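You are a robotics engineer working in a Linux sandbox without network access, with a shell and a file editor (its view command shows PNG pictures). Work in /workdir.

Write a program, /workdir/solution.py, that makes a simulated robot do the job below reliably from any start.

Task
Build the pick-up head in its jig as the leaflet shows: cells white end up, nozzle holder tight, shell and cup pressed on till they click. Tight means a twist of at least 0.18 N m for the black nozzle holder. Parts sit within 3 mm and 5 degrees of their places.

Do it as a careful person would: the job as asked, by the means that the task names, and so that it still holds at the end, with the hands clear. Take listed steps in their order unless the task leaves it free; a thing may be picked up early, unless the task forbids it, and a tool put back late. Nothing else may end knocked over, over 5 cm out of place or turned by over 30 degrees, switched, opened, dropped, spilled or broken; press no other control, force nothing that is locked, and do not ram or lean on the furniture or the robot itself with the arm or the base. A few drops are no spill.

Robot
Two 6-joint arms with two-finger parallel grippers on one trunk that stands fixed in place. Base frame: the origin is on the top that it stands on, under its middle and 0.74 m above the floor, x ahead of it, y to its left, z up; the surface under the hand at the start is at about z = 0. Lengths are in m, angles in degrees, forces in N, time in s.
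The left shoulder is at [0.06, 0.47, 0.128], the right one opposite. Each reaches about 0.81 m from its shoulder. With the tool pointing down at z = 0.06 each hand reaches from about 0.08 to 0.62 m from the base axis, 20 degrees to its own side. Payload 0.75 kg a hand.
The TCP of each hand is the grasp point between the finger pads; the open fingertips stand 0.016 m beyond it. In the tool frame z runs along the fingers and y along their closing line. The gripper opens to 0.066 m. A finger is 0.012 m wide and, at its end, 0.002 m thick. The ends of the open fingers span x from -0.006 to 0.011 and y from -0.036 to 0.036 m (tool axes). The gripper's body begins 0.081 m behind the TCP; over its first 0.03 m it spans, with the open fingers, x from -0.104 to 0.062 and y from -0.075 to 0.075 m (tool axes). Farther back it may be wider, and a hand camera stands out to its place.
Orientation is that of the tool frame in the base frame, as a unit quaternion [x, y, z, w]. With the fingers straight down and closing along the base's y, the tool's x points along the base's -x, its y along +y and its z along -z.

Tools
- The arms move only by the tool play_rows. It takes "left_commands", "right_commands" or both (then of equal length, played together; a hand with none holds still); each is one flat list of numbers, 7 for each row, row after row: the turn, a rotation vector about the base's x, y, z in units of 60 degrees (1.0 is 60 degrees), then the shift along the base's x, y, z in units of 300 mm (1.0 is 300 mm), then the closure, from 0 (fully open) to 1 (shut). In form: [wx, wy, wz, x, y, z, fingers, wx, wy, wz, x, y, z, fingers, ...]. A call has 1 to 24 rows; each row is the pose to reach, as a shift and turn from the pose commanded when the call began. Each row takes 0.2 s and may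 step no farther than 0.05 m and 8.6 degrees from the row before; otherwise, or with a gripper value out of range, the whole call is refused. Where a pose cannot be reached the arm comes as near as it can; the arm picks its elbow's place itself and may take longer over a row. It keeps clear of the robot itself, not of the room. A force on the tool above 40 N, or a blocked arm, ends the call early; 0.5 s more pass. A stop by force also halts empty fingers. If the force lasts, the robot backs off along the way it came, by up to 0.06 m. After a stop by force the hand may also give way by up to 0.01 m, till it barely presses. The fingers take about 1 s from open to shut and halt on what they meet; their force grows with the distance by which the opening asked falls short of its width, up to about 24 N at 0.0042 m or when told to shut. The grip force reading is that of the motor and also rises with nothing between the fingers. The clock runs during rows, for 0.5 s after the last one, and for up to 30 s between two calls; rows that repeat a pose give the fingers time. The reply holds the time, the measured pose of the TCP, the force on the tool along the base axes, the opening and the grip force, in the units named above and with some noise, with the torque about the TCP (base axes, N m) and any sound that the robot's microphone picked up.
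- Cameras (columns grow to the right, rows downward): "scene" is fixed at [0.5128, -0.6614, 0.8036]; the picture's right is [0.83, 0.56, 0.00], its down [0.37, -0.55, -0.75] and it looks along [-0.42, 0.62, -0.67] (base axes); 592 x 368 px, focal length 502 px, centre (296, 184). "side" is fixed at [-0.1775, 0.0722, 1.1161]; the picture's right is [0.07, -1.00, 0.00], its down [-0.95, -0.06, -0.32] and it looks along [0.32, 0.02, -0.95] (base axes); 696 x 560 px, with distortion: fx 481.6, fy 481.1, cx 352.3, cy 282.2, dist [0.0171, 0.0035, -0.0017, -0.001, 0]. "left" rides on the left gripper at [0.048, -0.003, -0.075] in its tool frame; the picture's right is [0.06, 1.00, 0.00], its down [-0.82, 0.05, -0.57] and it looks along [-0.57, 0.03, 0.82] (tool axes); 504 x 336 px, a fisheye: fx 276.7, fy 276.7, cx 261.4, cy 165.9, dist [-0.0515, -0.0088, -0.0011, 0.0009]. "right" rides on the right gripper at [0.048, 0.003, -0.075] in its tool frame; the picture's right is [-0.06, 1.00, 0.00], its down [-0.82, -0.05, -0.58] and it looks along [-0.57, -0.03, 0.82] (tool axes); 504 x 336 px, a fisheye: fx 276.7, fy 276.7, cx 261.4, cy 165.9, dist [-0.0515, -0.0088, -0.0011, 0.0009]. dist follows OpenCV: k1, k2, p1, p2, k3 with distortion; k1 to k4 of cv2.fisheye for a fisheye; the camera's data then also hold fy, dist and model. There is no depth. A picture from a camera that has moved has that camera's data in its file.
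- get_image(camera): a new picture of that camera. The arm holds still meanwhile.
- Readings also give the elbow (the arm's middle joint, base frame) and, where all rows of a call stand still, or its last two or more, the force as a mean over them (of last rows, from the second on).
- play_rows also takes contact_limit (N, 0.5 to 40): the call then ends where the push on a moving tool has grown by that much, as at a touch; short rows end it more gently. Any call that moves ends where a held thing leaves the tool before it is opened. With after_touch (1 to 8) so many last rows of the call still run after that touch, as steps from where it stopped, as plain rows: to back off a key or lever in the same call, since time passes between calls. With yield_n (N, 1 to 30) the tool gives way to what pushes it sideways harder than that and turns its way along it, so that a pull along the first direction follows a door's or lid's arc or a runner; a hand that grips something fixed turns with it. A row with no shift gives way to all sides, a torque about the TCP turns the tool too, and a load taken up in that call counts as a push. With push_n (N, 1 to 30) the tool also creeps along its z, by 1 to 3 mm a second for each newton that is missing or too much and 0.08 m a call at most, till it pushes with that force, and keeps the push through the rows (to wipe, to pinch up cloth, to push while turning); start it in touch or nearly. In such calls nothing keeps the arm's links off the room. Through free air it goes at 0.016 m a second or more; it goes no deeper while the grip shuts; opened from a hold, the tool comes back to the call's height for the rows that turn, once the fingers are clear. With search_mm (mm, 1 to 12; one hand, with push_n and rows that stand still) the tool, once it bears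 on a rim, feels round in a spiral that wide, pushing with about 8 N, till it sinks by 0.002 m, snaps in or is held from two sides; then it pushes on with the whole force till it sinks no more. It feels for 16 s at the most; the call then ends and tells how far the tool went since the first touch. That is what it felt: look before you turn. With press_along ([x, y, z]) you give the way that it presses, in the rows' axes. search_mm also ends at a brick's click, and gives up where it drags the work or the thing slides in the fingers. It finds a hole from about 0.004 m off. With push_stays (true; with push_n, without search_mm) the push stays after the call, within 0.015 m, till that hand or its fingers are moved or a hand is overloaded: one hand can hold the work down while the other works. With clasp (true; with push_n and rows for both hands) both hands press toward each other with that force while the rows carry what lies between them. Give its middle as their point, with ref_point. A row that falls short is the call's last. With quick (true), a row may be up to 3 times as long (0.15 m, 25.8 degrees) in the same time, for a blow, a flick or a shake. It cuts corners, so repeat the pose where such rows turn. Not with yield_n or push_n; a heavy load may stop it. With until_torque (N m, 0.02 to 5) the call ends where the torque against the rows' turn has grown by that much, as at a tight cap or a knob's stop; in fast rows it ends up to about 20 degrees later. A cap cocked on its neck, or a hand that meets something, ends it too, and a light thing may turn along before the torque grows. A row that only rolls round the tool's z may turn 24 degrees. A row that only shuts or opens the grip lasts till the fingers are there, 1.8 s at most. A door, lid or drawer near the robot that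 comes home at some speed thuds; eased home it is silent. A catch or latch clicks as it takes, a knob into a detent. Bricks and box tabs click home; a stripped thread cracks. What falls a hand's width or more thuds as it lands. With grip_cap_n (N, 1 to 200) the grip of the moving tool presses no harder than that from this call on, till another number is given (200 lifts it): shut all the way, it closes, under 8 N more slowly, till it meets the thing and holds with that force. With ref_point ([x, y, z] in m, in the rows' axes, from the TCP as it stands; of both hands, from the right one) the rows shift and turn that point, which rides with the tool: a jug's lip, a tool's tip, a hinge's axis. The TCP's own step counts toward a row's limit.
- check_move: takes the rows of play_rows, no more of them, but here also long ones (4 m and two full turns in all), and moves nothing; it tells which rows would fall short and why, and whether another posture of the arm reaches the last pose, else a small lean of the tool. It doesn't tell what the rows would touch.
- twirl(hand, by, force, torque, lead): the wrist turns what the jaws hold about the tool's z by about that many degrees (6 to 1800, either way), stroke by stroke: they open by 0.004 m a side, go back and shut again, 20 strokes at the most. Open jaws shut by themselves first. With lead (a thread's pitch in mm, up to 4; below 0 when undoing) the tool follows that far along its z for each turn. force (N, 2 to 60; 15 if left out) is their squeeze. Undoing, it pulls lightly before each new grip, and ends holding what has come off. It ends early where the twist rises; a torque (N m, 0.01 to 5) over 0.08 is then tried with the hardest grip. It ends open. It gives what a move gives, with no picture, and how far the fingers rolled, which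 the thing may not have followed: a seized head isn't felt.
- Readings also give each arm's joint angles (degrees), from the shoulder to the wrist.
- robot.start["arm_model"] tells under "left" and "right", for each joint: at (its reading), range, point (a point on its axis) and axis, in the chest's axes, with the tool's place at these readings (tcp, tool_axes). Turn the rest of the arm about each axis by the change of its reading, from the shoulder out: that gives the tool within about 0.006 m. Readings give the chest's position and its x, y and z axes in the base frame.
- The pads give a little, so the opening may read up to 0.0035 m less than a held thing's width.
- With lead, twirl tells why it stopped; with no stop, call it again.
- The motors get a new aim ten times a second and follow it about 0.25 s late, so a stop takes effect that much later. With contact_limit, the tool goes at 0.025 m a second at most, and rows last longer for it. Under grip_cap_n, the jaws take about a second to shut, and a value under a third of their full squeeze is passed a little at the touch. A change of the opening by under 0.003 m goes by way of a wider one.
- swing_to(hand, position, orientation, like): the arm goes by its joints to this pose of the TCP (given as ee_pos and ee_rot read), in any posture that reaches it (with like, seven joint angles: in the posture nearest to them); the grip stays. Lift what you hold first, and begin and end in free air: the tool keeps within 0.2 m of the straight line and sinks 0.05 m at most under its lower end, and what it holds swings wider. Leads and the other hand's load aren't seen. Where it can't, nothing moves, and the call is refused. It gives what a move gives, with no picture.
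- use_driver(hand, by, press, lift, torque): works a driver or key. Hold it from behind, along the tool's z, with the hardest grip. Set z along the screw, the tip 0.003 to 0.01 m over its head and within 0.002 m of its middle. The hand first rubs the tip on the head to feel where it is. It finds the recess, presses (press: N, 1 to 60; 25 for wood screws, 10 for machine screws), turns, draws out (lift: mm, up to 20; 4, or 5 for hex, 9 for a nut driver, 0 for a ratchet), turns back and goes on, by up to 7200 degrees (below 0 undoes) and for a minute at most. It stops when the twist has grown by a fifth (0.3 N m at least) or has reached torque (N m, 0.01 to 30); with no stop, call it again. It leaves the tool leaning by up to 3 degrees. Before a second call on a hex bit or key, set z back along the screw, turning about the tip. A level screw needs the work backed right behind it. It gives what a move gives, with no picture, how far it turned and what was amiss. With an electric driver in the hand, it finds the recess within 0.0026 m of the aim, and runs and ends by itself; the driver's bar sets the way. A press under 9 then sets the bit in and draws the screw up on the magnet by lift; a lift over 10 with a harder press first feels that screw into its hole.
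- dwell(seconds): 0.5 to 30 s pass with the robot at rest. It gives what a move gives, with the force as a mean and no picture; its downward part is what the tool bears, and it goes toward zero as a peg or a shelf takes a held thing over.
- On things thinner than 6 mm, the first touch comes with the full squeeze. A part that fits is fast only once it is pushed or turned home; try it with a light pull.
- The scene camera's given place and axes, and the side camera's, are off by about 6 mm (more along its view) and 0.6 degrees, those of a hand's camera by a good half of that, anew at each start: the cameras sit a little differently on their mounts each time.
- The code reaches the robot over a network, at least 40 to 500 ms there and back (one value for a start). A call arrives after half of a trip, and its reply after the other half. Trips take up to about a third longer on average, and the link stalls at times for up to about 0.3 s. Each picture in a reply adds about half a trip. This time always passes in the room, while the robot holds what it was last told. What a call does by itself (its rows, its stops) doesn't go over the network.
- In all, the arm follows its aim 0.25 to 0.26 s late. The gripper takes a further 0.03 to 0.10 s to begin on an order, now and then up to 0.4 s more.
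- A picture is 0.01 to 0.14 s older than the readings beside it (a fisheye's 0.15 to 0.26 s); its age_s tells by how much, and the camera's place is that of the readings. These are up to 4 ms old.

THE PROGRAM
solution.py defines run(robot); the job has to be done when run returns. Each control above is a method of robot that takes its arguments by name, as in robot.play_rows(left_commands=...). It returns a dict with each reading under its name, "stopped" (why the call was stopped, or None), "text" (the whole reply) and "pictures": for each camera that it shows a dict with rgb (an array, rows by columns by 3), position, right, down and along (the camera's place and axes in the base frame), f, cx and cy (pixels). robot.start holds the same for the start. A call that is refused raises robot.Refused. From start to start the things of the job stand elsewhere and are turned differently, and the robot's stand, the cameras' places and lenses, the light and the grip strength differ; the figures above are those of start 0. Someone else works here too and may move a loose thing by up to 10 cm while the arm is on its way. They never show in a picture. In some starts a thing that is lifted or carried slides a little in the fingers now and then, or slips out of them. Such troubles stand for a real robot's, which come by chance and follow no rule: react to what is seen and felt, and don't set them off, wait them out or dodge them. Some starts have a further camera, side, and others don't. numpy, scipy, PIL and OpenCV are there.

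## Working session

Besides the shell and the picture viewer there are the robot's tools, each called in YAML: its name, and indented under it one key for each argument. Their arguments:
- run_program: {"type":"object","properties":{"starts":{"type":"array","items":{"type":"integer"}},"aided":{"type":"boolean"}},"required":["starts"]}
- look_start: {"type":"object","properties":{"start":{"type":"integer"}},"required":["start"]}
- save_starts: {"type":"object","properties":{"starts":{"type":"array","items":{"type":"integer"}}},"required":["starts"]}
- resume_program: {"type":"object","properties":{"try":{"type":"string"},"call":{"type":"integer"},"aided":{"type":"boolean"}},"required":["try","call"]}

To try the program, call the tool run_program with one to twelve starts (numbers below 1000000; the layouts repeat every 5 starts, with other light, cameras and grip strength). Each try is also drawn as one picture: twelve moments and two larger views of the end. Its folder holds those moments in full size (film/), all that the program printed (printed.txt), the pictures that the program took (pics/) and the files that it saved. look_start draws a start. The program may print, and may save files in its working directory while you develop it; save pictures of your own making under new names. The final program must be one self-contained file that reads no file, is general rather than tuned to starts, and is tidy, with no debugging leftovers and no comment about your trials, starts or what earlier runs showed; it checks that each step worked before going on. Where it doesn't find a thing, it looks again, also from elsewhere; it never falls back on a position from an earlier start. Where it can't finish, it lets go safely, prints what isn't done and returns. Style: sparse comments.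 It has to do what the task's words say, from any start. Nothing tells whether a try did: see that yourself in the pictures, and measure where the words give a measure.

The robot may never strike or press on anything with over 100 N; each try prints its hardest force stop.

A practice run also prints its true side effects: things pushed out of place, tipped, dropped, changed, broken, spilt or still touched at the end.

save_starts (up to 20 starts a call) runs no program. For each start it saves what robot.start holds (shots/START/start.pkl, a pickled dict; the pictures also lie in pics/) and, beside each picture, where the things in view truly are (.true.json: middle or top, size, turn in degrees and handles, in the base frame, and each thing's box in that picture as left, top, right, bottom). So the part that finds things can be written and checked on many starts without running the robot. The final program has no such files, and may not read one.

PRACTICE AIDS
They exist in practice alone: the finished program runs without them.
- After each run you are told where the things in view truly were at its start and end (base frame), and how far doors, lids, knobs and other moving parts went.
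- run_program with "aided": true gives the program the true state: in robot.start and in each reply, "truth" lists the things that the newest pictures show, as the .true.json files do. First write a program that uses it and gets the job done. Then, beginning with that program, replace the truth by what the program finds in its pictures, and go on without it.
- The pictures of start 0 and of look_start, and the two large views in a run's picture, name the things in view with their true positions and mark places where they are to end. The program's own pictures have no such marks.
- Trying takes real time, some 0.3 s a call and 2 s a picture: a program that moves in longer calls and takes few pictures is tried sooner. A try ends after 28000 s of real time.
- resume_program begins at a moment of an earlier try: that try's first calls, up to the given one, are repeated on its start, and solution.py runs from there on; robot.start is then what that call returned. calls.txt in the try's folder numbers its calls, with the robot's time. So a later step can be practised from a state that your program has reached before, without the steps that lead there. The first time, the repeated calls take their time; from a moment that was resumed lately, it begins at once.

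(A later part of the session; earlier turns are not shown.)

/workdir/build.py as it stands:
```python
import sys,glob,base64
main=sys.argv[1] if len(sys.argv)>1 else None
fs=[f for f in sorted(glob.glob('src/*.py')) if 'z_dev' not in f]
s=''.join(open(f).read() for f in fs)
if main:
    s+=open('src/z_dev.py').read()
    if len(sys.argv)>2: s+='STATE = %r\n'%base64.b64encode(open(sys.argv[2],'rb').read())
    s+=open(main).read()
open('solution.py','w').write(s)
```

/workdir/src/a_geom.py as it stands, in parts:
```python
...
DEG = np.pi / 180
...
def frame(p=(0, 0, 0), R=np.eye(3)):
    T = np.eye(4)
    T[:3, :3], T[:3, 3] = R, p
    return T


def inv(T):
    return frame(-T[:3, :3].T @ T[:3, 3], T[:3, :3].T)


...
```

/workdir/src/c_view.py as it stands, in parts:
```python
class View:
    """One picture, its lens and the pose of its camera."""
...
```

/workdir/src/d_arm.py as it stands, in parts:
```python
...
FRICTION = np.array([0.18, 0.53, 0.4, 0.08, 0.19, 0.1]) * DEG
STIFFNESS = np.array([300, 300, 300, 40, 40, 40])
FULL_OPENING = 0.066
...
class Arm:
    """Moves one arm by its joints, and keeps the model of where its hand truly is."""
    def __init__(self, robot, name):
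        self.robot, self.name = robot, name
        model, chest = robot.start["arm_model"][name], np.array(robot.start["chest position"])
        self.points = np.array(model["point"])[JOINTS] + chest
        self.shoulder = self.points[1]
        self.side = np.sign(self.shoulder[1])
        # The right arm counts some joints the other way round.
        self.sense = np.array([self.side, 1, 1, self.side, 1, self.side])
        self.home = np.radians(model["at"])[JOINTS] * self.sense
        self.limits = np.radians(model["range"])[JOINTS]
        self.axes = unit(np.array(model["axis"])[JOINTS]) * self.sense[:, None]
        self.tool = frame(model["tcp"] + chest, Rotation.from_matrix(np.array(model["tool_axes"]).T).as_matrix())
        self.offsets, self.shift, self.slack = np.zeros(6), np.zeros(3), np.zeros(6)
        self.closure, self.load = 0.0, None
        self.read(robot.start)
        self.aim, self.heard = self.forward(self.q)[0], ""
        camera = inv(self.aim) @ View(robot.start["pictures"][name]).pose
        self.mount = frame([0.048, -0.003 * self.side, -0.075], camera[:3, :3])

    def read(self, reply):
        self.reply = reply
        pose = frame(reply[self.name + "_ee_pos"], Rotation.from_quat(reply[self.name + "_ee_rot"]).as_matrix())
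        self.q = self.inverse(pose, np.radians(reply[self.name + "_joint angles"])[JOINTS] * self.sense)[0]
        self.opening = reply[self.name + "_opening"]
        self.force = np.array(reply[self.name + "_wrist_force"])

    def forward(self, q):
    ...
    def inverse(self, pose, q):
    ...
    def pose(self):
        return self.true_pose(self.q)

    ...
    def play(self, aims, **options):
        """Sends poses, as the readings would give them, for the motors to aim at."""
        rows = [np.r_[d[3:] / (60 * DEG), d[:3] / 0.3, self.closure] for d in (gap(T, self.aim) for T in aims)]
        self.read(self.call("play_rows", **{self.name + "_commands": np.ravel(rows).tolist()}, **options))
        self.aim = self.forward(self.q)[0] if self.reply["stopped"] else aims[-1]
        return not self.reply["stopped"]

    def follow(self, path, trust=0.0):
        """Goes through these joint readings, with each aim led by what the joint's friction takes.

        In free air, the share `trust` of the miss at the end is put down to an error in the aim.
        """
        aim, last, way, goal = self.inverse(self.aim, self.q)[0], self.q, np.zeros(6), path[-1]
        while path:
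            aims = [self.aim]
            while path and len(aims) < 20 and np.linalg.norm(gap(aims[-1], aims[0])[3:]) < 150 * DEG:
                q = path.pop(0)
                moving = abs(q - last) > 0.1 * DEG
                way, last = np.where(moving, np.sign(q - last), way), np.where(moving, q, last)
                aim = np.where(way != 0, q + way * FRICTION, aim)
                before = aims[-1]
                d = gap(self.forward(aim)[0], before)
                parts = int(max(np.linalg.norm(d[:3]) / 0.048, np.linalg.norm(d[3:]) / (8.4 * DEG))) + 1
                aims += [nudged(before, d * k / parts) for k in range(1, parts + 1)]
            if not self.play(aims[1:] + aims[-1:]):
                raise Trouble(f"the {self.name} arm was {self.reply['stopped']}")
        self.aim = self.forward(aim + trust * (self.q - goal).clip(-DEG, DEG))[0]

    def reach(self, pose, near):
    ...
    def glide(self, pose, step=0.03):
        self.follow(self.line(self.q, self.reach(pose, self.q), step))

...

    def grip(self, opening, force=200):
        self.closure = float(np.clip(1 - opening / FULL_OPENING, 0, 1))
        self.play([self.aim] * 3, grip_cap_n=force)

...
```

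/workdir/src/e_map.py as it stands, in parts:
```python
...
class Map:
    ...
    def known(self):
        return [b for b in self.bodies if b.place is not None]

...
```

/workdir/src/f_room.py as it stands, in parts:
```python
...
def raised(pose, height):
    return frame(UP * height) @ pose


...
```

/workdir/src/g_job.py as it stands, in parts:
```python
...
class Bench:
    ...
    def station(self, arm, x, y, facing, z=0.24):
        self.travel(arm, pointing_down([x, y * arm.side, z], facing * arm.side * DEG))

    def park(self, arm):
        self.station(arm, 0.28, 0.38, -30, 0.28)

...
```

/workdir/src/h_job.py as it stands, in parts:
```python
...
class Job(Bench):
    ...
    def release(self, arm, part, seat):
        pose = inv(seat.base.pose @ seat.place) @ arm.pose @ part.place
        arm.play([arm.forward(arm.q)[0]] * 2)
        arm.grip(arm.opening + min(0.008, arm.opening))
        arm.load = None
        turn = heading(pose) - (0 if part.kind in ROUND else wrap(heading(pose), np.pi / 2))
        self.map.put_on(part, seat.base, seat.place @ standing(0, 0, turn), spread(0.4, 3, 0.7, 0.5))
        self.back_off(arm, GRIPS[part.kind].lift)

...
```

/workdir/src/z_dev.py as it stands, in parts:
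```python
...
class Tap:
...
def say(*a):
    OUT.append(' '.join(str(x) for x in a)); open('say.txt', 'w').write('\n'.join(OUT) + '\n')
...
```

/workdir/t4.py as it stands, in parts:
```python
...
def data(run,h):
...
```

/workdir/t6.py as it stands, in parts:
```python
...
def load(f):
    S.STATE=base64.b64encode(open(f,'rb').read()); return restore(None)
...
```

resume_program:
  try: "025_start0"
  call: 368
  aided: true

```text
start 0: the program ran to its end; ended at 617 s after 32 calls; force stops 0; side effects: none; picture: runs/028_start0/film.png
truly, at the start (base frame, m): purple cell middle [0.015, 0.256, 0.029], turned 103.0 degrees; purple cell middle [0.026, 0.212, 0.029], turned 103.0 degrees; small air pump middle [0.036, 0.168, 0.03], turned 103.0 degrees; yellow filter middle [0.046, 0.124, 0.016], turned 103.0 degrees; green seal ring middle [0.171, -0.023, 0.015], turned 82.0 degrees; white shell middle [0.164, 0.212, 0.035], turned -95.0 degrees; black nozzle holder middle [0.117, -0.131, 0.026], turned 128.0 degrees; red suction cup middle [0.211, -0.146, 0.009], turned 115.0 degrees; leaflet middle [0.439, -0.53, 0.133], turned -90.0 degrees; white sample box right lid wing middle [0.201, -0.499, 0.002], turned to 0.0 degrees (shut 90.0, open 0.0); white sample box right back ear middle [0.212, -0.6, 0.002], turned to 0.0 degrees (shut 90.0, open 0.0); white sample box right side middle [0.212, -0.702, 0.002], turned to -0.0 degrees (shut 90.0, open 0.0); white sample box lid middle [0.1, -0.502, 0.002], turned to -0.0 degrees (shut 90.0, open 0.0); white sample box lid flap middle [0.1, -0.41, 0.002], turned to 0.0 degrees (shut 90.0, open 0.0); white sample box back wall middle [0.1, -0.599, 0.002], turned to -0.0 degrees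 (shut 90.0, open 0.0); grey end plate middle [0.14, 0.09, 0.018], turned -90.0 degrees
truly, at the end (base frame, m): green seal ring middle [0.14, 0.091, 0.079], turned 67.0 degrees; white shell middle [0.14, 0.09, 0.055], turned -90.0 degrees; black nozzle holder middle [0.14, 0.09, 0.111], turned 139.0 degrees; red suction cup middle [0.211, -0.146, 0.009], turned 115.0 degrees; grey end plate middle [0.14, 0.09, 0.018], turned -90.0 degrees; seal rest middle [0.166, -0.023, 0.008], turned -98.0 degrees; parts block middle [0.031, 0.193, 0.007], turned -77.0 degrees; leaflet middle [0.439, -0.53, 0.133], turned -90.0 degrees; leaflet middle [0.425, -0.046, 0.133], turned -83.0 degrees; white sample box right lid wing middle [0.201, -0.499, 0.002], turned to 0.0 degrees (shut 90.0, open 0.0); white sample box lid flap middle [0.1, -0.41, 0.002], turned to 0.0 degrees (shut 90.0, open 0.0); white sample box lid middle [0.1, -0.502, 0.002], turned to -0.0 degrees (shut 90.0, open 0.0); white sample box right back ear middle [0.212, -0.6, 0.002], turned to 0.0 degrees (shut 90.0, open 0.0); white sample box back wall middle [0.1, -0.599, 0.002], turned to -0.0 degrees (shut 90.0, open 0.0); white sample box right side middle [0.212, -0.702, 0.002], turned to -0.0 degrees (shut 90.0, open 0.0)
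truly, parts that move: white sample box right lid wing turns from 90 (shut) to 0 (open) degrees: 0 at the start, 0 to 0 on the way, 0 at the end; white sample box right back ear turns from 90 (shut) to 0 (open) degrees: 0 at the start, 0 to 0 on the way, 0 at the end; white sample box right side turns from 90 (shut) to 0 (open) degrees: -0 at the start, -0 to -0 on the way, -0 at the end; white sample box lid turns from 90 (shut) to 0 (open) degrees: -0 at the start, -0 to -0 on the way, -0 at the end; white sample box lid flap turns from 90 (shut) to 0 (open) degrees: 0 at the start, 0 to 0 on the way, 0 at the end; white sample box back wall turns from 90 (shut) to 0 (open) degrees: -0 at the start, -0 to -0 on the way, -0 at the end
```

```bash
cd /workdir && cut -c1-260 runs/028_start0/say.txt | sed 's/None |//g; s/  */ /g'
```

```text
start q [78.33 8.59 91.25 -3.97 84.12 -2.97] lag [-0.02 0.73 -0.17 -0.04 0.7 0.07] pos [ 0.03 1.24 -3.98] F [-0.3, -0.2, -3.9]
-45 q [78.75 8.44 91.21 -4.72 84.05 42.22] lag [ 0.41 0.59 -0.22 -0.82 0.65 0.27] pos [-0.07 0.74 -2.58] F [0.2, 0.0, 0.0]
-45 q [78.88 8.47 90.54 -4.98 85.02 87.36] lag [ 0.54 0.65 -0.92 -1.09 1.65 0.42] pos [-0.07 1.14 0.82] F [-1.1, 3.1, -2.1]
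45 q [78.7 8.5 90.41 -4.83 84.33 42.72] lag [ 0.36 0.66 -1.02 -0.93 0.93 0.78] pos [ 1.13 -1.56 1.02] F [0.4, -1.4, 0.2]
45 q [78.49 8.36 90.88 -4.07 83.65 -2.73] lag [ 0.14 0.51 -0.54 -0.13 0.23 0.31] pos [-0.07 -1.96 -0.68] F [0.8, -5.0, 0.3]
45 q [ 78.17 8.35 90.77 -3.4 84.41 -48.32] lag [-0.2 0.51 -0.66 0.57 1.01 -0.3 ] pos [-0.67 0.24 -0.08] F [-0.7, 0.3, -1.5]
45 q [ 77.97 8.34 90.24 -2.89 85.2 -93.37] lag [-0.41 0.51 -1.21 1.09 1.84 -0.35] pos [-1.17 0.74 2.72] F [-0.7, 4.0, -2.4]
45 q [ 77.78 8.75 89.81 -2.96 85.95 -138.35] lag [-0.59 0.93 -1.66 1. 2.63 -0.33] pos [0.23 1.54 2.32] F [-0.9, 4.2, -0.7]
-45 q [ 77.68 8.82 89.76 -2.82 85.3 -94.02] lag [-0.69 0.99 -1.68 1.16 1.94 -1. ] pos [ 0.93 -0.86 1.82] F [0.8, -2.4, -0.4]
-45 q [ 77.85 8.74 90.26 -3.01 84.28 -48.79] lag [-0.52 0.89 -1.16 0.96 0.88 -0.77] pos [ 0.73 -2.36 -0.28] F [1.7, -4.9, 0.2]
-45 q [78.21 8.44 90.78 -3.77 83.69 -3.29] lag [-0.14 0.59 -0.63 0.17 0.27 -0.25] pos [ 0.83 -2.06 -0.78] F [0.8, -5.3, -0.1]
-45 q [78.62 8.47 90.71 -4.65 84.16 42.16] lag [ 0.28 0.62 -0.72 -0.75 0.76 0.22] pos [ 0.93 -0.86 -0.28] F [0.7, 0.2, -1.5]
-45 q [78.96 8.39 90.51 -4.97 85.13 87.43] lag [ 0.62 0.57 -0.94 -1.09 1.76 0.49] pos [-0.67 1.34 1.52] F [-0.9, 4.1, -2.3]
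180 q [ 77.71 8.35 90.68 -2.68 84.76 -93.75] lag [-0.66 0.52 -0.77 1.29 1.4 -0.73] pos [-0.27 1.34 0.32] F [-1.4, 2.3, -2.7]
-180 q [78.88 8.35 90.19 -5.17 85.23 87.47] lag [ 0.54 0.53 -1.26 -1.29 1.86 0.53] pos [0.73 0.64 3.42] F [-0.7, 4.7, -2.6]
90 q [78.25 8.31 90.66 -4.06 83.74 -3.15] lag [-0.1 0.45 -0.76 -0.13 0.33 -0.11] pos [ 1.63 -2.16 0.82] F [0.2, -4.8, 0.6]
 
start q [78.19 8.44 90.73 -3.93 83.72 -3.22] lag [-0.06 0.14 0.07 0.14 -0.03 -0.07] pos [-0.1 0.1 -1.3] F [0.3, -0.6, 2.0]
-45 q [78.22 8.75 90.87 -4.01 83.66 41.49] lag [-0.02 0.46 0.2 0.02 -0.07 -0.34] pos [-0. 0.3 -4.1] F [-0.5, 0.4, 1.1]
-45 q [78.24 8.78 90.88 -4.03 83.75 86.55] lag [ 0. 0.5 0.18 -0.01 0.05 -0.28] pos [-0.1 0.6 -4.3] F [0.7, -0.1, 0.9]
45 q [78.28 8.73 90.98 -4.11 83.79 42.15] lag [ 0.05 0.44 0.31 -0.08 0.06 0.32] pos [-0.3 1.2 -4.5] F [-0.8, 2.2, -0.4]
45 q [78.13 8.74 91.04 -4. 83.59 -3.32] lag [-0.12 0.44 0.38 0.06 -0.16 -0.17] pos [ 0.4 0.9 -4.9] F [-0.6, 1.0, 0.4]
45 q [ 78.14 8.83 90.98 -4.01 83.66 -47.91] lag [-0.13 0.53 0.32 0.08 -0.07 0.22] pos [ 0.4 0.9 -5.2] F [0.7, -0.1, 1.3]
45 q [ 78.2 8.85 90.98 -4.12 83.7 -92.77] lag [-0.07 0.57 0.29 -0.01 0.01 0.35] pos [ 0.3 1. -5.3] F [0.1, 1.7, -0.4]
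45 q [ 78.16 8.8 91.05 -4.03 83.79 -137.99] lag [-0.11 0.53 0.34 0.06 0.14 0.14] pos [ 0.2 1.7 -5.3] F [0.0, 2.3, -1.2]
-45 q [ 78.15 8.78 91.12 -4.11 83.37 -93.51] lag [-0.12 0.5 0.43 -0.01 -0.32 -0.38] pos [ 0.7 0.6 -5.6] F [1.7, -4.3, 1.1]
-45 q [ 78.33 8.86 91. -4.04 83.96 -48.39] lag [ 0.07 0.56 0.33 0.05 0.24 -0.26] pos [-1. 1.7 -5.4] F [-1.0, 5.1, -0.9]
-45 q [78.23 8.85 90.99 -4.05 83.85 -3.54] lag [-0.02 0.54 0.33 0.02 0.1 -0.39] pos [-0.2 1.4 -5.3] F [-0.4, -0.3, 0.9]
-45 q [78.35 8.89 90.99 -4.13 83.86 41.75] lag [ 0.11 0.6 0.32 -0.1 0.13 -0.08] pos [-0.7 1.3 -5.6] F [-0.4, 0.6, 0.8]
-45 q [78.32 8.82 91.09 -4.04 83.61 86.76] lag [ 0.08 0.55 0.4 -0.02 -0.09 -0.07] pos [-0.7 0.9 -5.7] F [0.3, -0.3, 2.0]
180 q [ 78.27 8.82 91.12 -4.14 83.69 -93.15] lag [ 0. 0.54 0.44 -0.04 -0. -0.03] pos [-0.2 1.5 -5.8] F [-0.7, -0.2, 0.5]
-180 q [78.18 8.81 91.18 -4.07 83.63 86.29] lag [-0.05 0.53 0.49 -0.06 -0.06 -0.54] pos [ 0.2 1.6 -6. ] F [-0.5, 0.8, 0.4]
90 q [78.29 8.83 91.14 -4.1 83.64 -2.98] lag [ 0.04 0.53 0.49 -0.04 -0.11 0.17] pos [-0.4 1.3 -6. ] F [-0.5, 1.7, -1.2]
```

```bash
cd /workdir && python3 - <<'EOF'
import re
s=open('src/d_arm.py').read()
s=s.replace('''        self.closure, self.load = 0.0, None
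        self.read(robot.start)
        self.aim, self.heard = self.forward(self.q)[0], ""
        camera = inv(self.aim) @ View(robot.start["pictures"][name]).pose
        self.mount = frame([0.048, -0.003 * self.side, -0.075], camera[:3, :3])
''','''        self.closure, self.load, self.heard, self.sag = 0.0, None, "", SAG
        self.read(robot.start)
        self.aim = self.forward(self.q)[0]
        camera = inv(self.aim) @ View(robot.start["pictures"][name]).pose
        self.mount = frame([0.048, -0.003 * self.side, -0.075], camera[:3, :3])
        # Rows count from the commanded pose, which this makes known.
        self.read(robot.swing_to(hand=name, position=robot.start[name + "_ee_pos"], orientation=robot.start[name + "_ee_rot"],
                                 like=robot.start[name + "_joint angles"]))
''')
s=s.replace('''STIFFNESS =''','''SAG = np.array([0, 0.7, 0.6, 0, 0, 0]) * DEG
STIFFNESS =''',1)
s=s.replace('''        In free air, the share `trust` of the miss at the end is put down to an error in the aim.
''','''        In free air, the share `trust` of the miss at the end is put down to the arm's sag.
''')
s=s.replace("aim = np.where(way != 0, q + way * FRICTION, aim)","aim = np.where(way != 0, q + way * FRICTION - self.sag, aim)")
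s=s.replace("        self.aim = self.forward(aim + trust * (self.q - goal).clip(-DEG, DEG))[0]\n","        self.way = way\n        self.sag = self.sag + trust * (self.q - goal).clip(-DEG, DEG)\n")
s=s.replace('''    def grip(self, opening''','''    def relax(self):
        self.play([self.forward(self.q - self.sag)[0]] * 2)

    def grip(self, opening''')
open('src/d_arm.py','w').write(s)
s=open('src/h_job.py').read()
s=s.replace("arm.play([arm.forward(arm.q)[0]] * 2)","arm.relax()")
open('src/h_job.py','w').write(s)
EOF
cat > x_sag.py <<'EOF'
def run(robot):
    tap = Tap(robot); data = []
    _f = Arm.follow
    def follow(arm, path, trust=0.0):
        q0 = arm.q; goal = path[-1]; _f(arm, path, trust)
        data.append((arm.name, q0, goal, arm.q, arm.inverse(arm.aim, arm.q)[0], arm.way))
    Arm.follow = follow
    try:
        job = Job(tap)
        for arm in job.arms:
            x, y, z = arm.pose[:3, 3]
            if z < 0.27: arm.glide(frame([min(x, 0.32), y, 0.28], arm.pose[:3, :3]))
            job.park(arm)
        rng = np.random.default_rng(0)
        for arm in job.arms:
            for x, y in [(0.2, 0.3), (0.05, 0.25), (0.14, 0.2), (0.14, 0.09), (0.17, -0.02), (0.17, -0.12)]:
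                job.station(arm, x, y, -90, 0.17)
                for dz in (0.04, -0.04, 0.03, -0.03):
                    try: arm.glide(raised(arm.pose, dz), 0.006)
                    except Trouble as e: say(e)
            job.park(arm)
    finally: pickle.dump(data, open('sag.pkl', 'wb'))
EOF
python3 build.py x_sag.py
```

```text
(no output)
```

run_program:
  starts: [0,5]

```text
start 0: the program crashed; ended at 65 s after 31 calls; force stops 0; side effects: none; picture: runs/029_start0/film.png
truly, at the start (base frame, m): purple cell middle [0.015, 0.256, 0.029], turned 103.0 degrees; purple cell middle [0.026, 0.212, 0.029], turned 103.0 degrees; small air pump middle [0.036, 0.168, 0.03], turned 103.0 degrees; yellow filter middle [0.046, 0.124, 0.016], turned 103.0 degrees; green seal ring middle [0.171, -0.023, 0.015], turned 82.0 degrees; white shell middle [0.164, 0.212, 0.035], turned -95.0 degrees; black nozzle holder middle [0.117, -0.131, 0.026], turned 128.0 degrees; red suction cup middle [0.211, -0.146, 0.009], turned 115.0 degrees; leaflet middle [0.439, -0.53, 0.133], turned -90.0 degrees; white sample box right lid wing middle [0.201, -0.499, 0.002], turned to 0.0 degrees (shut 90.0, open 0.0); white sample box right back ear middle [0.212, -0.6, 0.002], turned to 0.0 degrees (shut 90.0, open 0.0); white sample box right side middle [0.212, -0.702, 0.002], turned to -0.0 degrees (shut 90.0, open 0.0); white sample box lid middle [0.1, -0.502, 0.002], turned to -0.0 degrees (shut 90.0, open 0.0); white sample box lid flap middle [0.1, -0.41, 0.002], turned to 0.0 degrees (shut 90.0, open 0.0); white sample box back wall middle [0.1, -0.599, 0.002], turned to -0.0 degrees (shut 90.0, open 0.0); grey end plate middle [0.14, 0.09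, 0.018], turned -90.0 degrees
truly, at the end (base frame, m): purple cell middle [0.015, 0.256, 0.029], turned 103.0 degrees; purple cell middle [0.026, 0.212, 0.029], turned 103.0 degrees; small air pump middle [0.036, 0.168, 0.03], turned 103.0 degrees; yellow filter middle [0.046, 0.124, 0.016], turned 103.0 degrees; green seal ring middle [0.171, -0.023, 0.015], turned 82.0 degrees; white shell middle [0.164, 0.212, 0.035], turned -95.0 degrees; black nozzle holder middle [0.117, -0.131, 0.026], turned 128.0 degrees; red suction cup middle [0.211, -0.146, 0.009], turned 115.0 degrees; seal rest middle [0.171, -0.023, 0.008], turned -98.0 degrees; grey end plate middle [0.14, 0.09, 0.018], turned -90.0 degrees; leaflet middle [0.425, -0.046, 0.133], turned -83.0 degrees; leaflet middle [0.439, -0.53, 0.133], turned -90.0 degrees; parts block middle [0.031, 0.19, 0.007], turned -77.0 degrees; white sample box right lid wing middle [0.201, -0.499, 0.002], turned to 0.0 degrees (shut 90.0, open 0.0); white sample box lid flap middle [0.1, -0.41, 0.002], turned to 0.0 degrees (shut 90.0, open 0.0); white sample box lid middle [0.1, -0.502, 0.002], turned to -0.0 degrees (shut 90.0, open 0.0)
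truly, parts that move: white sample box right lid wing turns from 90 (shut) to 0 (open) degrees: 0 at the start, 0 to 0 on the way, 0 at the end; white sample box right back ear turns from 90 (shut) to 0 (open) degrees: 0 at the start, 0 to 0 on the way, 0 at the end; white sample box right side turns from 90 (shut) to 0 (open) degrees: -0 at the start, -0 to -0 on the way, -0 at the end; white sample box lid turns from 90 (shut) to 0 (open) degrees: -0 at the start, -0 to -0 on the way, -0 at the end; white sample box lid flap turns from 90 (shut) to 0 (open) degrees: 0 at the start, 0 to 0 on the way, 0 at the end; white sample box back wall turns from 90 (shut) to 0 (open) degrees: -0 at the start, -0 to -0 on the way, -0 at the end
Traceback (most recent call last):
  File "solution.py", line 1436, in run
    job.station(arm, x, y, -90, 0.17)
    ~~~~~~~~~~~^^^^^^^^^^^^^^^^^^^^^^
  File "solution.py", line 1016, in station
    self.travel(arm, pointing_down([x, y * arm.side, z], facing * arm.side * DEG))
    ~~~~~~~~~~~^^^^^^^^^^^^^^^^^^^^^^^^^^^^^^^^^^^^^^^^^^^^^^^^^^^^^^^^^^^^^^^^^^^
  File "solution.py", line 1001, in travel
    raise Trouble(f"the {arm.name} arm cannot reach {goal[:3, 3].round(3)}")
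<run_path>.Trouble: the left arm cannot reach [ 0.17 -0.12  0.17]

start 5: the program crashed; ended at 66 s after 31 calls; force stops 0; side effects: none; picture: runs/029_start5/film.png
truly, at the start (base frame, m): purple cell middle [0.015, 0.256, 0.029], turned 103.0 degrees; purple cell middle [0.026, 0.212, 0.029], turned 103.0 degrees; small air pump middle [0.036, 0.168, 0.03], turned 103.0 degrees; yellow filter middle [0.046, 0.124, 0.016], turned 103.0 degrees; green seal ring middle [0.171, -0.023, 0.015], turned 82.0 degrees; white shell middle [0.164, 0.212, 0.035], turned -95.0 degrees; black nozzle holder middle [0.117, -0.131, 0.026], turned 128.0 degrees; red suction cup middle [0.211, -0.146, 0.009], turned 115.0 degrees; leaflet middle [0.439, -0.53, 0.133], turned -90.0 degrees; white sample box right lid wing middle [0.201, -0.499, 0.002], turned to 0.0 degrees (shut 90.0, open 0.0); white sample box right back ear middle [0.212, -0.6, 0.002], turned to 0.0 degrees (shut 90.0, open 0.0); white sample box right side middle [0.212, -0.702, 0.002], turned to -0.0 degrees (shut 90.0, open 0.0); white sample box lid middle [0.1, -0.502, 0.002], turned to -0.0 degrees (shut 90.0, open 0.0); white sample box back wall middle [0.1, -0.599, 0.002], turned to -0.0 degrees (shut 90.0, open 0.0); white sample box middle [0.1, -0.702, 0.002], turned 0.0 degrees; white sample box right front ear middle [0.212, -0.804, 0.002], turned to -0.0 degrees (shut 90.0, open 0.0)
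truly, at the end (base frame, m): purple cell middle [0.015, 0.256, 0.029], turned 103.0 degrees; purple cell middle [0.026, 0.212, 0.029], turned 103.0 degrees; small air pump middle [0.036, 0.168, 0.03], turned 103.0 degrees; yellow filter middle [0.046, 0.124, 0.016], turned 103.0 degrees; green seal ring middle [0.171, -0.023, 0.015], turned 82.0 degrees; white shell middle [0.164, 0.212, 0.035], turned -95.0 degrees; black nozzle holder middle [0.117, -0.131, 0.026], turned 128.0 degrees; red suction cup middle [0.211, -0.146, 0.009], turned 115.0 degrees; seal rest middle [0.171, -0.023, 0.008], turned -98.0 degrees; grey end plate middle [0.14, 0.09, 0.018], turned -90.0 degrees; leaflet middle [0.425, -0.046, 0.133], turned -83.0 degrees; leaflet middle [0.439, -0.53, 0.133], turned -90.0 degrees; parts block middle [0.031, 0.19, 0.007], turned -77.0 degrees; white sample box right lid wing middle [0.201, -0.499, 0.002], turned to 0.0 degrees (shut 90.0, open 0.0); white sample box lid flap middle [0.1, -0.41, 0.002], turned to 0.0 degrees (shut 90.0, open 0.0); white sample box lid middle [0.1, -0.502, 0.002], turned to -0.0 degrees (shut 90.0, open 0.0)
truly, parts that move: white sample box right lid wing turns from 90 (shut) to 0 (open) degrees: 0 at the start, 0 to 0 on the way, 0 at the end; white sample box right back ear turns from 90 (shut) to 0 (open) degrees: 0 at the start, 0 to 0 on the way, 0 at the end; white sample box right side turns from 90 (shut) to 0 (open) degrees: -0 at the start, -0 to -0 on the way, -0 at the end; white sample box lid turns from 90 (shut) to 0 (open) degrees: -0 at the start, -0 to -0 on the way, -0 at the end; white sample box back wall turns from 90 (shut) to 0 (open) degrees: -0 at the start, -0 to -0 on the way, -0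 at the end; white sample box right front ear turns from 90 (shut) to 0 (open) degrees: -0 at the start, -0 to -0 on the way, -0 at the end; white sample box left lid wing turns from 90 (shut) to 0 (open) degrees: 0 at the start, 0 to 0 on the way, 0 at the end; white sample box lid flap turns from 90 (shut) to 0 (open) degrees: 0 at the start, 0 to 0 on the way, 0 at the end
Traceback (most recent call last):
  File "solution.py", line 1436, in run
    job.station(arm, x, y, -90, 0.17)
    ~~~~~~~~~~~^^^^^^^^^^^^^^^^^^^^^^
  File "solution.py", line 1016, in station
    self.travel(arm, pointing_down([x, y * arm.side, z], facing * arm.side * DEG))
    ~~~~~~~~~~~^^^^^^^^^^^^^^^^^^^^^^^^^^^^^^^^^^^^^^^^^^^^^^^^^^^^^^^^^^^^^^^^^^^
  File "solution.py", line 1001, in travel
    raise Trouble(f"the {arm.name} arm cannot reach {goal[:3, 3].round(3)}")
<run_path>.Trouble: the left arm cannot reach [ 0.17 -0.12  0.17]
```

```bash
cd /workdir && python3 -c "
import pickle,numpy as np
np.set_printoptions(suppress=True,precision=2,linewidth=200)
for r in ('029_start0','029_start5'):
  D=pickle.load(open(f'runs/{r}/sag.pkl','rb'))
  for n,q0,g,q,c,w in D:
    print(n[0],np.degrees(q).round(0)[:5],'way',w.astype(int),'lag',np.degrees(q-c),'miss',np.degrees(q-g))
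"
```

```text
l [ 20. -16.  97.   0. 100.] way [ 0  1 -1  0  1  0] lag [0.05 0.09 0.96 0.01 0.18 0.16] miss [ 0.06 -0.08 -0.04 -0.03  0.37  0.06]
l [ 22. -23. 102.  -0. 100.] way [ 1 -1  1  0 -1 -1] lag [-0.04  0.71  0.15 -0.13  0.08  0.42] miss [ 0.14 -0.52 -0.05 -0.09 -0.11  0.32]
r [  1. -18.  98.   0. 100.] way [ 0 -1 -1  0  1  0] lag [0.64 0.98 0.69 0.01 0.02 0.67] miss [ 0.61 -0.25 -0.31  0.01  0.21  0.62]
r [-22. -23. 102.  -0. 100.] way [-1 -1  1 -1 -1  1] lag [0.84 0.7  0.27 0.03 0.06 0.57] miss [ 0.66 -0.53  0.07 -0.05 -0.13  0.67]
l [ 51. -16. 119.  -0.  91.] way [ 1  1  1  0 -1 -1] lag [ 0.01  0.    0.04 -0.05  0.08  0.5 ] miss [ 0.16 -0.04 -0.15  0.   -0.08  0.32]
l [ 51. -17. 112.  -0.  99.] way [ 0 -1 -1  0  1  0] lag [ 0.02  0.88  0.9  -0.11 -0.2   0.18] miss [ 0.01 -0.21 -0.06 -0.06  0.04 -0.32]
l [ 51. -16. 119.  -0.  90.] way [ 0  1  1  0 -1  0] lag [-0.09 -0.14  0.13 -0.05 -0.03  0.15] miss [-0.11 -0.17 -0.02  0.06 -0.17 -0.03]
l [ 50. -17. 114.   0.  97.] way [ 0 -1 -1  0  1  0] lag [-0.28  0.93  1.    0.02 -0.13 -0.04] miss [-0.19 -0.16  0.05  0.07  0.1  -0.19]
l [ 51. -16. 119.  -0.  90.] way [ 0  1  1  0 -1  0] lag [ 0.03 -0.21  0.32 -0.07 -0.11  0.11] miss [ 0.31 -0.24  0.16 -0.09 -0.26  0.16]
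l [ 93. -16. 119.   0.  90.] way [ 1 -1 -1  0 -1  1] lag [-0.18  1.06  1.01  0.08 -0.07 -0.18] miss [-0.07 -0.04  0.06  0.1  -0.21 -0.25]
l [ 93. -17. 112.   0.  98.] way [ 0 -1 -1  0  1  0] lag [-0.1   0.83  0.93  0.07 -0.33 -0.17] miss [ 0.08 -0.25 -0.04 -0.   -0.04  0.  ]
l [ 93. -16. 119.   0.  90.] way [ 0  1  1  0 -1  0] lag [-0.11  0.15 -0.04 -0.01  0.1  -0.11] miss [-0.02  0.12 -0.2  -0.08  0.01  0.07]
l [ 93. -17. 114.   0.  96.] way [ 0 -1 -1  0  1  0] lag [ 0.18  0.91  1.03  0.04 -0.51  0.1 ] miss [ 0.29 -0.18  0.07  0.04 -0.22  0.21]
l [ 93. -16. 119.  -0.  90.] way [ 0  1  1  0 -1  0] lag [ 0.13  0.04 -0.02 -0.06  0.18  0.06] miss [-0.05  0.02 -0.19 -0.1   0.09 -0.04]
l [ 73. -13. 116.  -0.  78.] way [-1  1 -1  1 -1 -1] lag [ 0.05 -0.03  0.8  -0.12  0.72  0.02] miss [-0.19 -0.05 -0.17 -0.04  0.63 -0.18]
l [ 74. -14. 109.  -0.  86.] way [ 0 -1 -1  0  1  0] lag [ 0.3   1.26  0.61 -0.21  0.04  0.27] miss [ 0.25  0.19 -0.32 -0.1   0.18  0.26]
l [ 73. -13. 115.  -0.  79.] way [ 0  1  1  0 -1  0] lag [ 0.02  0.16 -0.17 -0.12  0.34 -0.01] miss [-0.28  0.15 -0.3   0.1   0.1  -0.3 ]
l [ 73. -14. 110.  -0.  85.] way [ 0 -1 -1  0  1  0] lag [ 0.21  1.1   0.7  -0.07 -0.1   0.17] miss [ 0.19  0.03 -0.22  0.05  0.04  0.18]
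l [ 73. -13. 114.   0.  79.] way [ 0  1  1  0 -1  0] lag [ 0.09  0.25 -0.26 -0.01  0.5   0.04] miss [-0.12  0.24 -0.38  0.05  0.25 -0.13]
l [78.  7. 93.  0. 80.] way [ 1  1 -1  0  1  1] lag [-0.49  0.32  1.   -0.04 -0.27 -0.37] miss [-0.32  0.31  0.08  0.03 -0.13 -0.32]
l [78.  6. 87.  0. 88.] way [ 0 -1 -1  0  1  0] lag [-0.13  1.33  1.05 -0.01 -0.2  -0.01] miss [ 0.36  0.18  0.11  0.03 -0.04  0.36]
l [78.  7. 93.  0. 80.] way [ 0  1  1  0 -1  0] lag [-0.    0.24 -0.06 -0.01  0.26  0.19] miss [ 0.13  0.16 -0.21  0.    0.05  0.21]
l [78.  7. 88. -0. 86.] way [ 0 -1 -1  0  1  0] lag [ 0.04  1.41  0.99 -0.08 -0.15  0.16] miss [ 0.04  0.26  0.04 -0.07  0.01 -0.04]
l [78.  8. 93. -0. 80.] way [ 0  1  1  0 -1  0] lag [ 0.11  0.31  0.07 -0.11  0.23  0.4 ] miss [ 0.07  0.22 -0.08 -0.03  0.02  0.24]
l [77. 30. 57. -0. 93.] way [-1  1 -1  0  1 -1] lag [ 0.08  0.13  1.03 -0.14  0.02  0.04] miss [-0.03  0.04  0.08 -0.07  0.19 -0.03]
l [ 77.  32.  48.  -0. 101.] way [ 0  1 -1  0  1  0] lag [ 0.07  0.14  1.21 -0.15 -0.4   0.02] miss [-0.01  0.04  0.24  0.   -0.28 -0.01]
l [77. 31. 57. -0. 92.] way [ 0 -1  1  0 -1  0] lag [-0.02  2.08 -0.16 -0.19  0.23 -0.06] miss [-0.09  0.92 -0.32 -0.05 -0.03 -0.09]
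l [77. 32. 51. -0. 98.] way [ 0  1 -1  0  1  0] lag [-0.07  0.21  1.26 -0.13 -0.43 -0.12] miss [-0.05  0.11  0.3   0.06 -0.31 -0.04]
l [77. 32. 57. -0. 92.] way [ 0 -1  1  0 -1  0] lag [-0.05  1.59 -0.35 -0.17  0.5  -0.09] miss [ 0.02  0.43 -0.51 -0.04  0.24  0.02]
l [ -3. -18.  99.   0. 100.] way [ 0  1 -1  0  1  0] lag [ 0.08  0.27  0.86 -0.02  0.08  0.08] miss [ 0.07  0.1  -0.14 -0.01  0.27  0.07]
l [ 22. -23. 102.   0. 100.] way [ 1 -1  1  0 -1 -1] lag [-0.17  0.43  0.3   0.05  0.07 -0.14] miss [ 0.01 -0.8   0.1   0.13 -0.12 -0.24]
r [  0. -18.  98.   0. 100.] way [ 0 -1 -1  0  1  0] lag [ 0.09  0.99  0.72  0.   -0.13  0.  ] miss [ 0.09 -0.24 -0.28 -0.    0.06 -0.03]
r [-22. -23. 102.   0. 100.] way [-1 -1  1 -1 -1  1] lag [ 0.18  0.8   0.22  0.14  0.15 -0.07] miss [ 0.   -0.43  0.02  0.06 -0.04  0.03]
l [ 51. -15. 119.  -0.  91.] way [ 1  1  1 -1 -1 -1] lag [ 0.03  0.12  0.05 -0.1   0.18  0.28] miss [ 0.21  0.15 -0.18 -0.22  0.02  0.23]
l [ 51. -17. 112.  -0.  98.] way [ 0 -1 -1  0  1  0] lag [-0.09  0.79  0.98  0.01 -0.31 -0.28] miss [-0.12 -0.28 -0.    0.12 -0.09 -0.53]
l [ 51. -16. 119.  -0.  91.] way [ 0  1  1  0 -1  0] lag [-0.09  0.02 -0.12 -0.1   0.36 -0.18] miss [-0.01  0.02 -0.3  -0.12  0.19  0.09]
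l [ 51. -17. 114.  -0.  97.] way [ 0 -1 -1  0  1  0] lag [ 0.09  0.8   1.07 -0.09 -0.27 -0.1 ] miss [ 0.19 -0.26  0.09  0.01 -0.06  0.1 ]
l [ 51. -16. 119.  -0.  91.] way [ 0  1  1  0 -1  0] lag [ 0.04  0.05  0.07 -0.1   0.12  0.04] miss [-0.05  0.04 -0.11 -0.   -0.04  0.11]
l [ 93. -16. 119.   0.  91.] way [ 1 -1 -1  1 -1  1] lag [-0.    0.62  0.98 -0.03  0.17 -0.06] miss [ 0.13 -0.44  0.    0.07  0.01  0.04]
l [ 93. -17. 112.  -0.  98.] way [ 0 -1 -1  0  1  0] lag [ 0.14  0.77  1.09 -0.1  -0.37  0.  ] miss [ 0.14 -0.19  0.11 -0.07 -0.15  0.06]
l [ 93. -16. 119.  -0.  91.] way [ 0  1  1  0 -1  0] lag [-0.03  0.13 -0.05 -0.13  0.16 -0.08] miss [-0.17  0.23 -0.23 -0.03 -0.01 -0.09]
l [ 93. -17. 114.   0.  96.] way [ 0 -1 -1  0  1  0] lag [-0.03  0.74  1.12 -0.06 -0.38 -0.09] miss [-0.01 -0.22  0.14  0.07 -0.16 -0.01]
l [ 93. -16. 119.  -0.  90.] way [ 0  1  1  0 -1  0] lag [ 0.02  0.14 -0.11 -0.12  0.14  0.13] miss [ 0.05  0.24 -0.29 -0.05 -0.03  0.22]
l [ 73. -13. 116.  -0.  78.] way [-1  1 -1  1 -1 -1] lag [ 0.19  0.18  0.92 -0.18  0.25  0.22] miss [-0.07  0.29 -0.06 -0.09  0.08  0.11]
l [ 73. -14. 109.  -0.  86.] way [ 0 -1 -1  0  1  0] lag [ 0.21  0.89  1.02 -0.13 -0.26  0.22] miss [ 0.02 -0.14  0.06  0.05 -0.07  0.02]
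l [ 73. -13. 115.  -0.  78.] way [ 0  1  1  0 -1  0] lag [ 0.01  0.16 -0.14 -0.13  0.3   0.02] miss [-0.21  0.19 -0.3  -0.    0.11 -0.21]
l [ 73. -14. 111.  -0.  84.] way [ 0 -1 -1  0  1  0] lag [ 0.06  0.97  0.95 -0.13 -0.11 -0.1 ] miss [ 0.05 -0.06 -0.02 -0.    0.08 -0.12]
l [ 73. -13. 115.  -0.  78.] way [ 0  1  1  0 -1  0] lag [-0.02 -0.    0.18 -0.13  0.15 -0.17] miss [-0.08  0.03  0.01 -0.   -0.04 -0.08]
l [78.  7. 93. -0. 81.] way [ 1  1 -1  0  1  1] lag [-0.07  0.19  0.89 -0.15 -0.02  0.15] miss [ 0.05  0.22 -0.07 -0.07  0.17  0.22]
l [78.  6. 87.  0. 88.] way [ 0 -1 -1  0  1  0] lag [-0.09  1.2   1.29 -0.02 -0.42 -0.05] miss [-0.02  0.12  0.34  0.12 -0.27 -0.19]
l [78.  7. 93. -0. 80.] way [ 0  1  1  0 -1  0] lag [-0.06  0.21 -0.05 -0.12  0.29  0.07] miss [ 0.03  0.19 -0.19 -0.1   0.06  0.12]
l [78.  7. 89. -0. 86.] way [ 0 -1 -1  0  1  0] lag [ 0.01  1.39  1.1  -0.09 -0.36  0.06] miss [ 0.07  0.31  0.15  0.03 -0.21 -0.01]
l [78.  7. 93. -0. 80.] way [ 0  1  1  0 -1  0] lag [-0.01  0.18  0.04 -0.18  0.25  0.21] miss [-0.03  0.15 -0.11 -0.1   0.02  0.15]
l [77. 30. 58. -0. 92.] way [-1  1 -1  1  1 -1] lag [ 0.1   0.01  1.51 -0.2  -0.38  0.19] miss [-0.16 -0.01  0.56 -0.07 -0.23 -0.  ]
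l [ 77.  31.  49.  -0. 100.] way [ 0  1 -1  0  1  0] lag [ 0.18  0.01  1.6  -0.3  -0.66  0.08] miss [ 0.08 -0.01  0.52 -0.1  -0.45 -0.1 ]
l [77. 31. 58. -0. 92.] way [ 0 -1  1  0 -1  0] lag [ 0.09  1.9  -0.08 -0.18  0.32  0.02] miss [-0.08  0.82 -0.37  0.11  0.15 -0.08]
l [77. 32. 51. -0. 98.] way [ 0  1 -1  0  1  0] lag [ 0.12  0.37  1.   -0.26 -0.15  0.03] miss [ 0.03  0.35 -0.08 -0.07  0.05  0.02]
l [77. 32. 57. -0. 92.] way [ 0 -1  1  0 -1  0] lag [ 0.03  1.51 -0.19 -0.13  0.42 -0.04] miss [-0.09  0.43 -0.48  0.12  0.24 -0.09]
```

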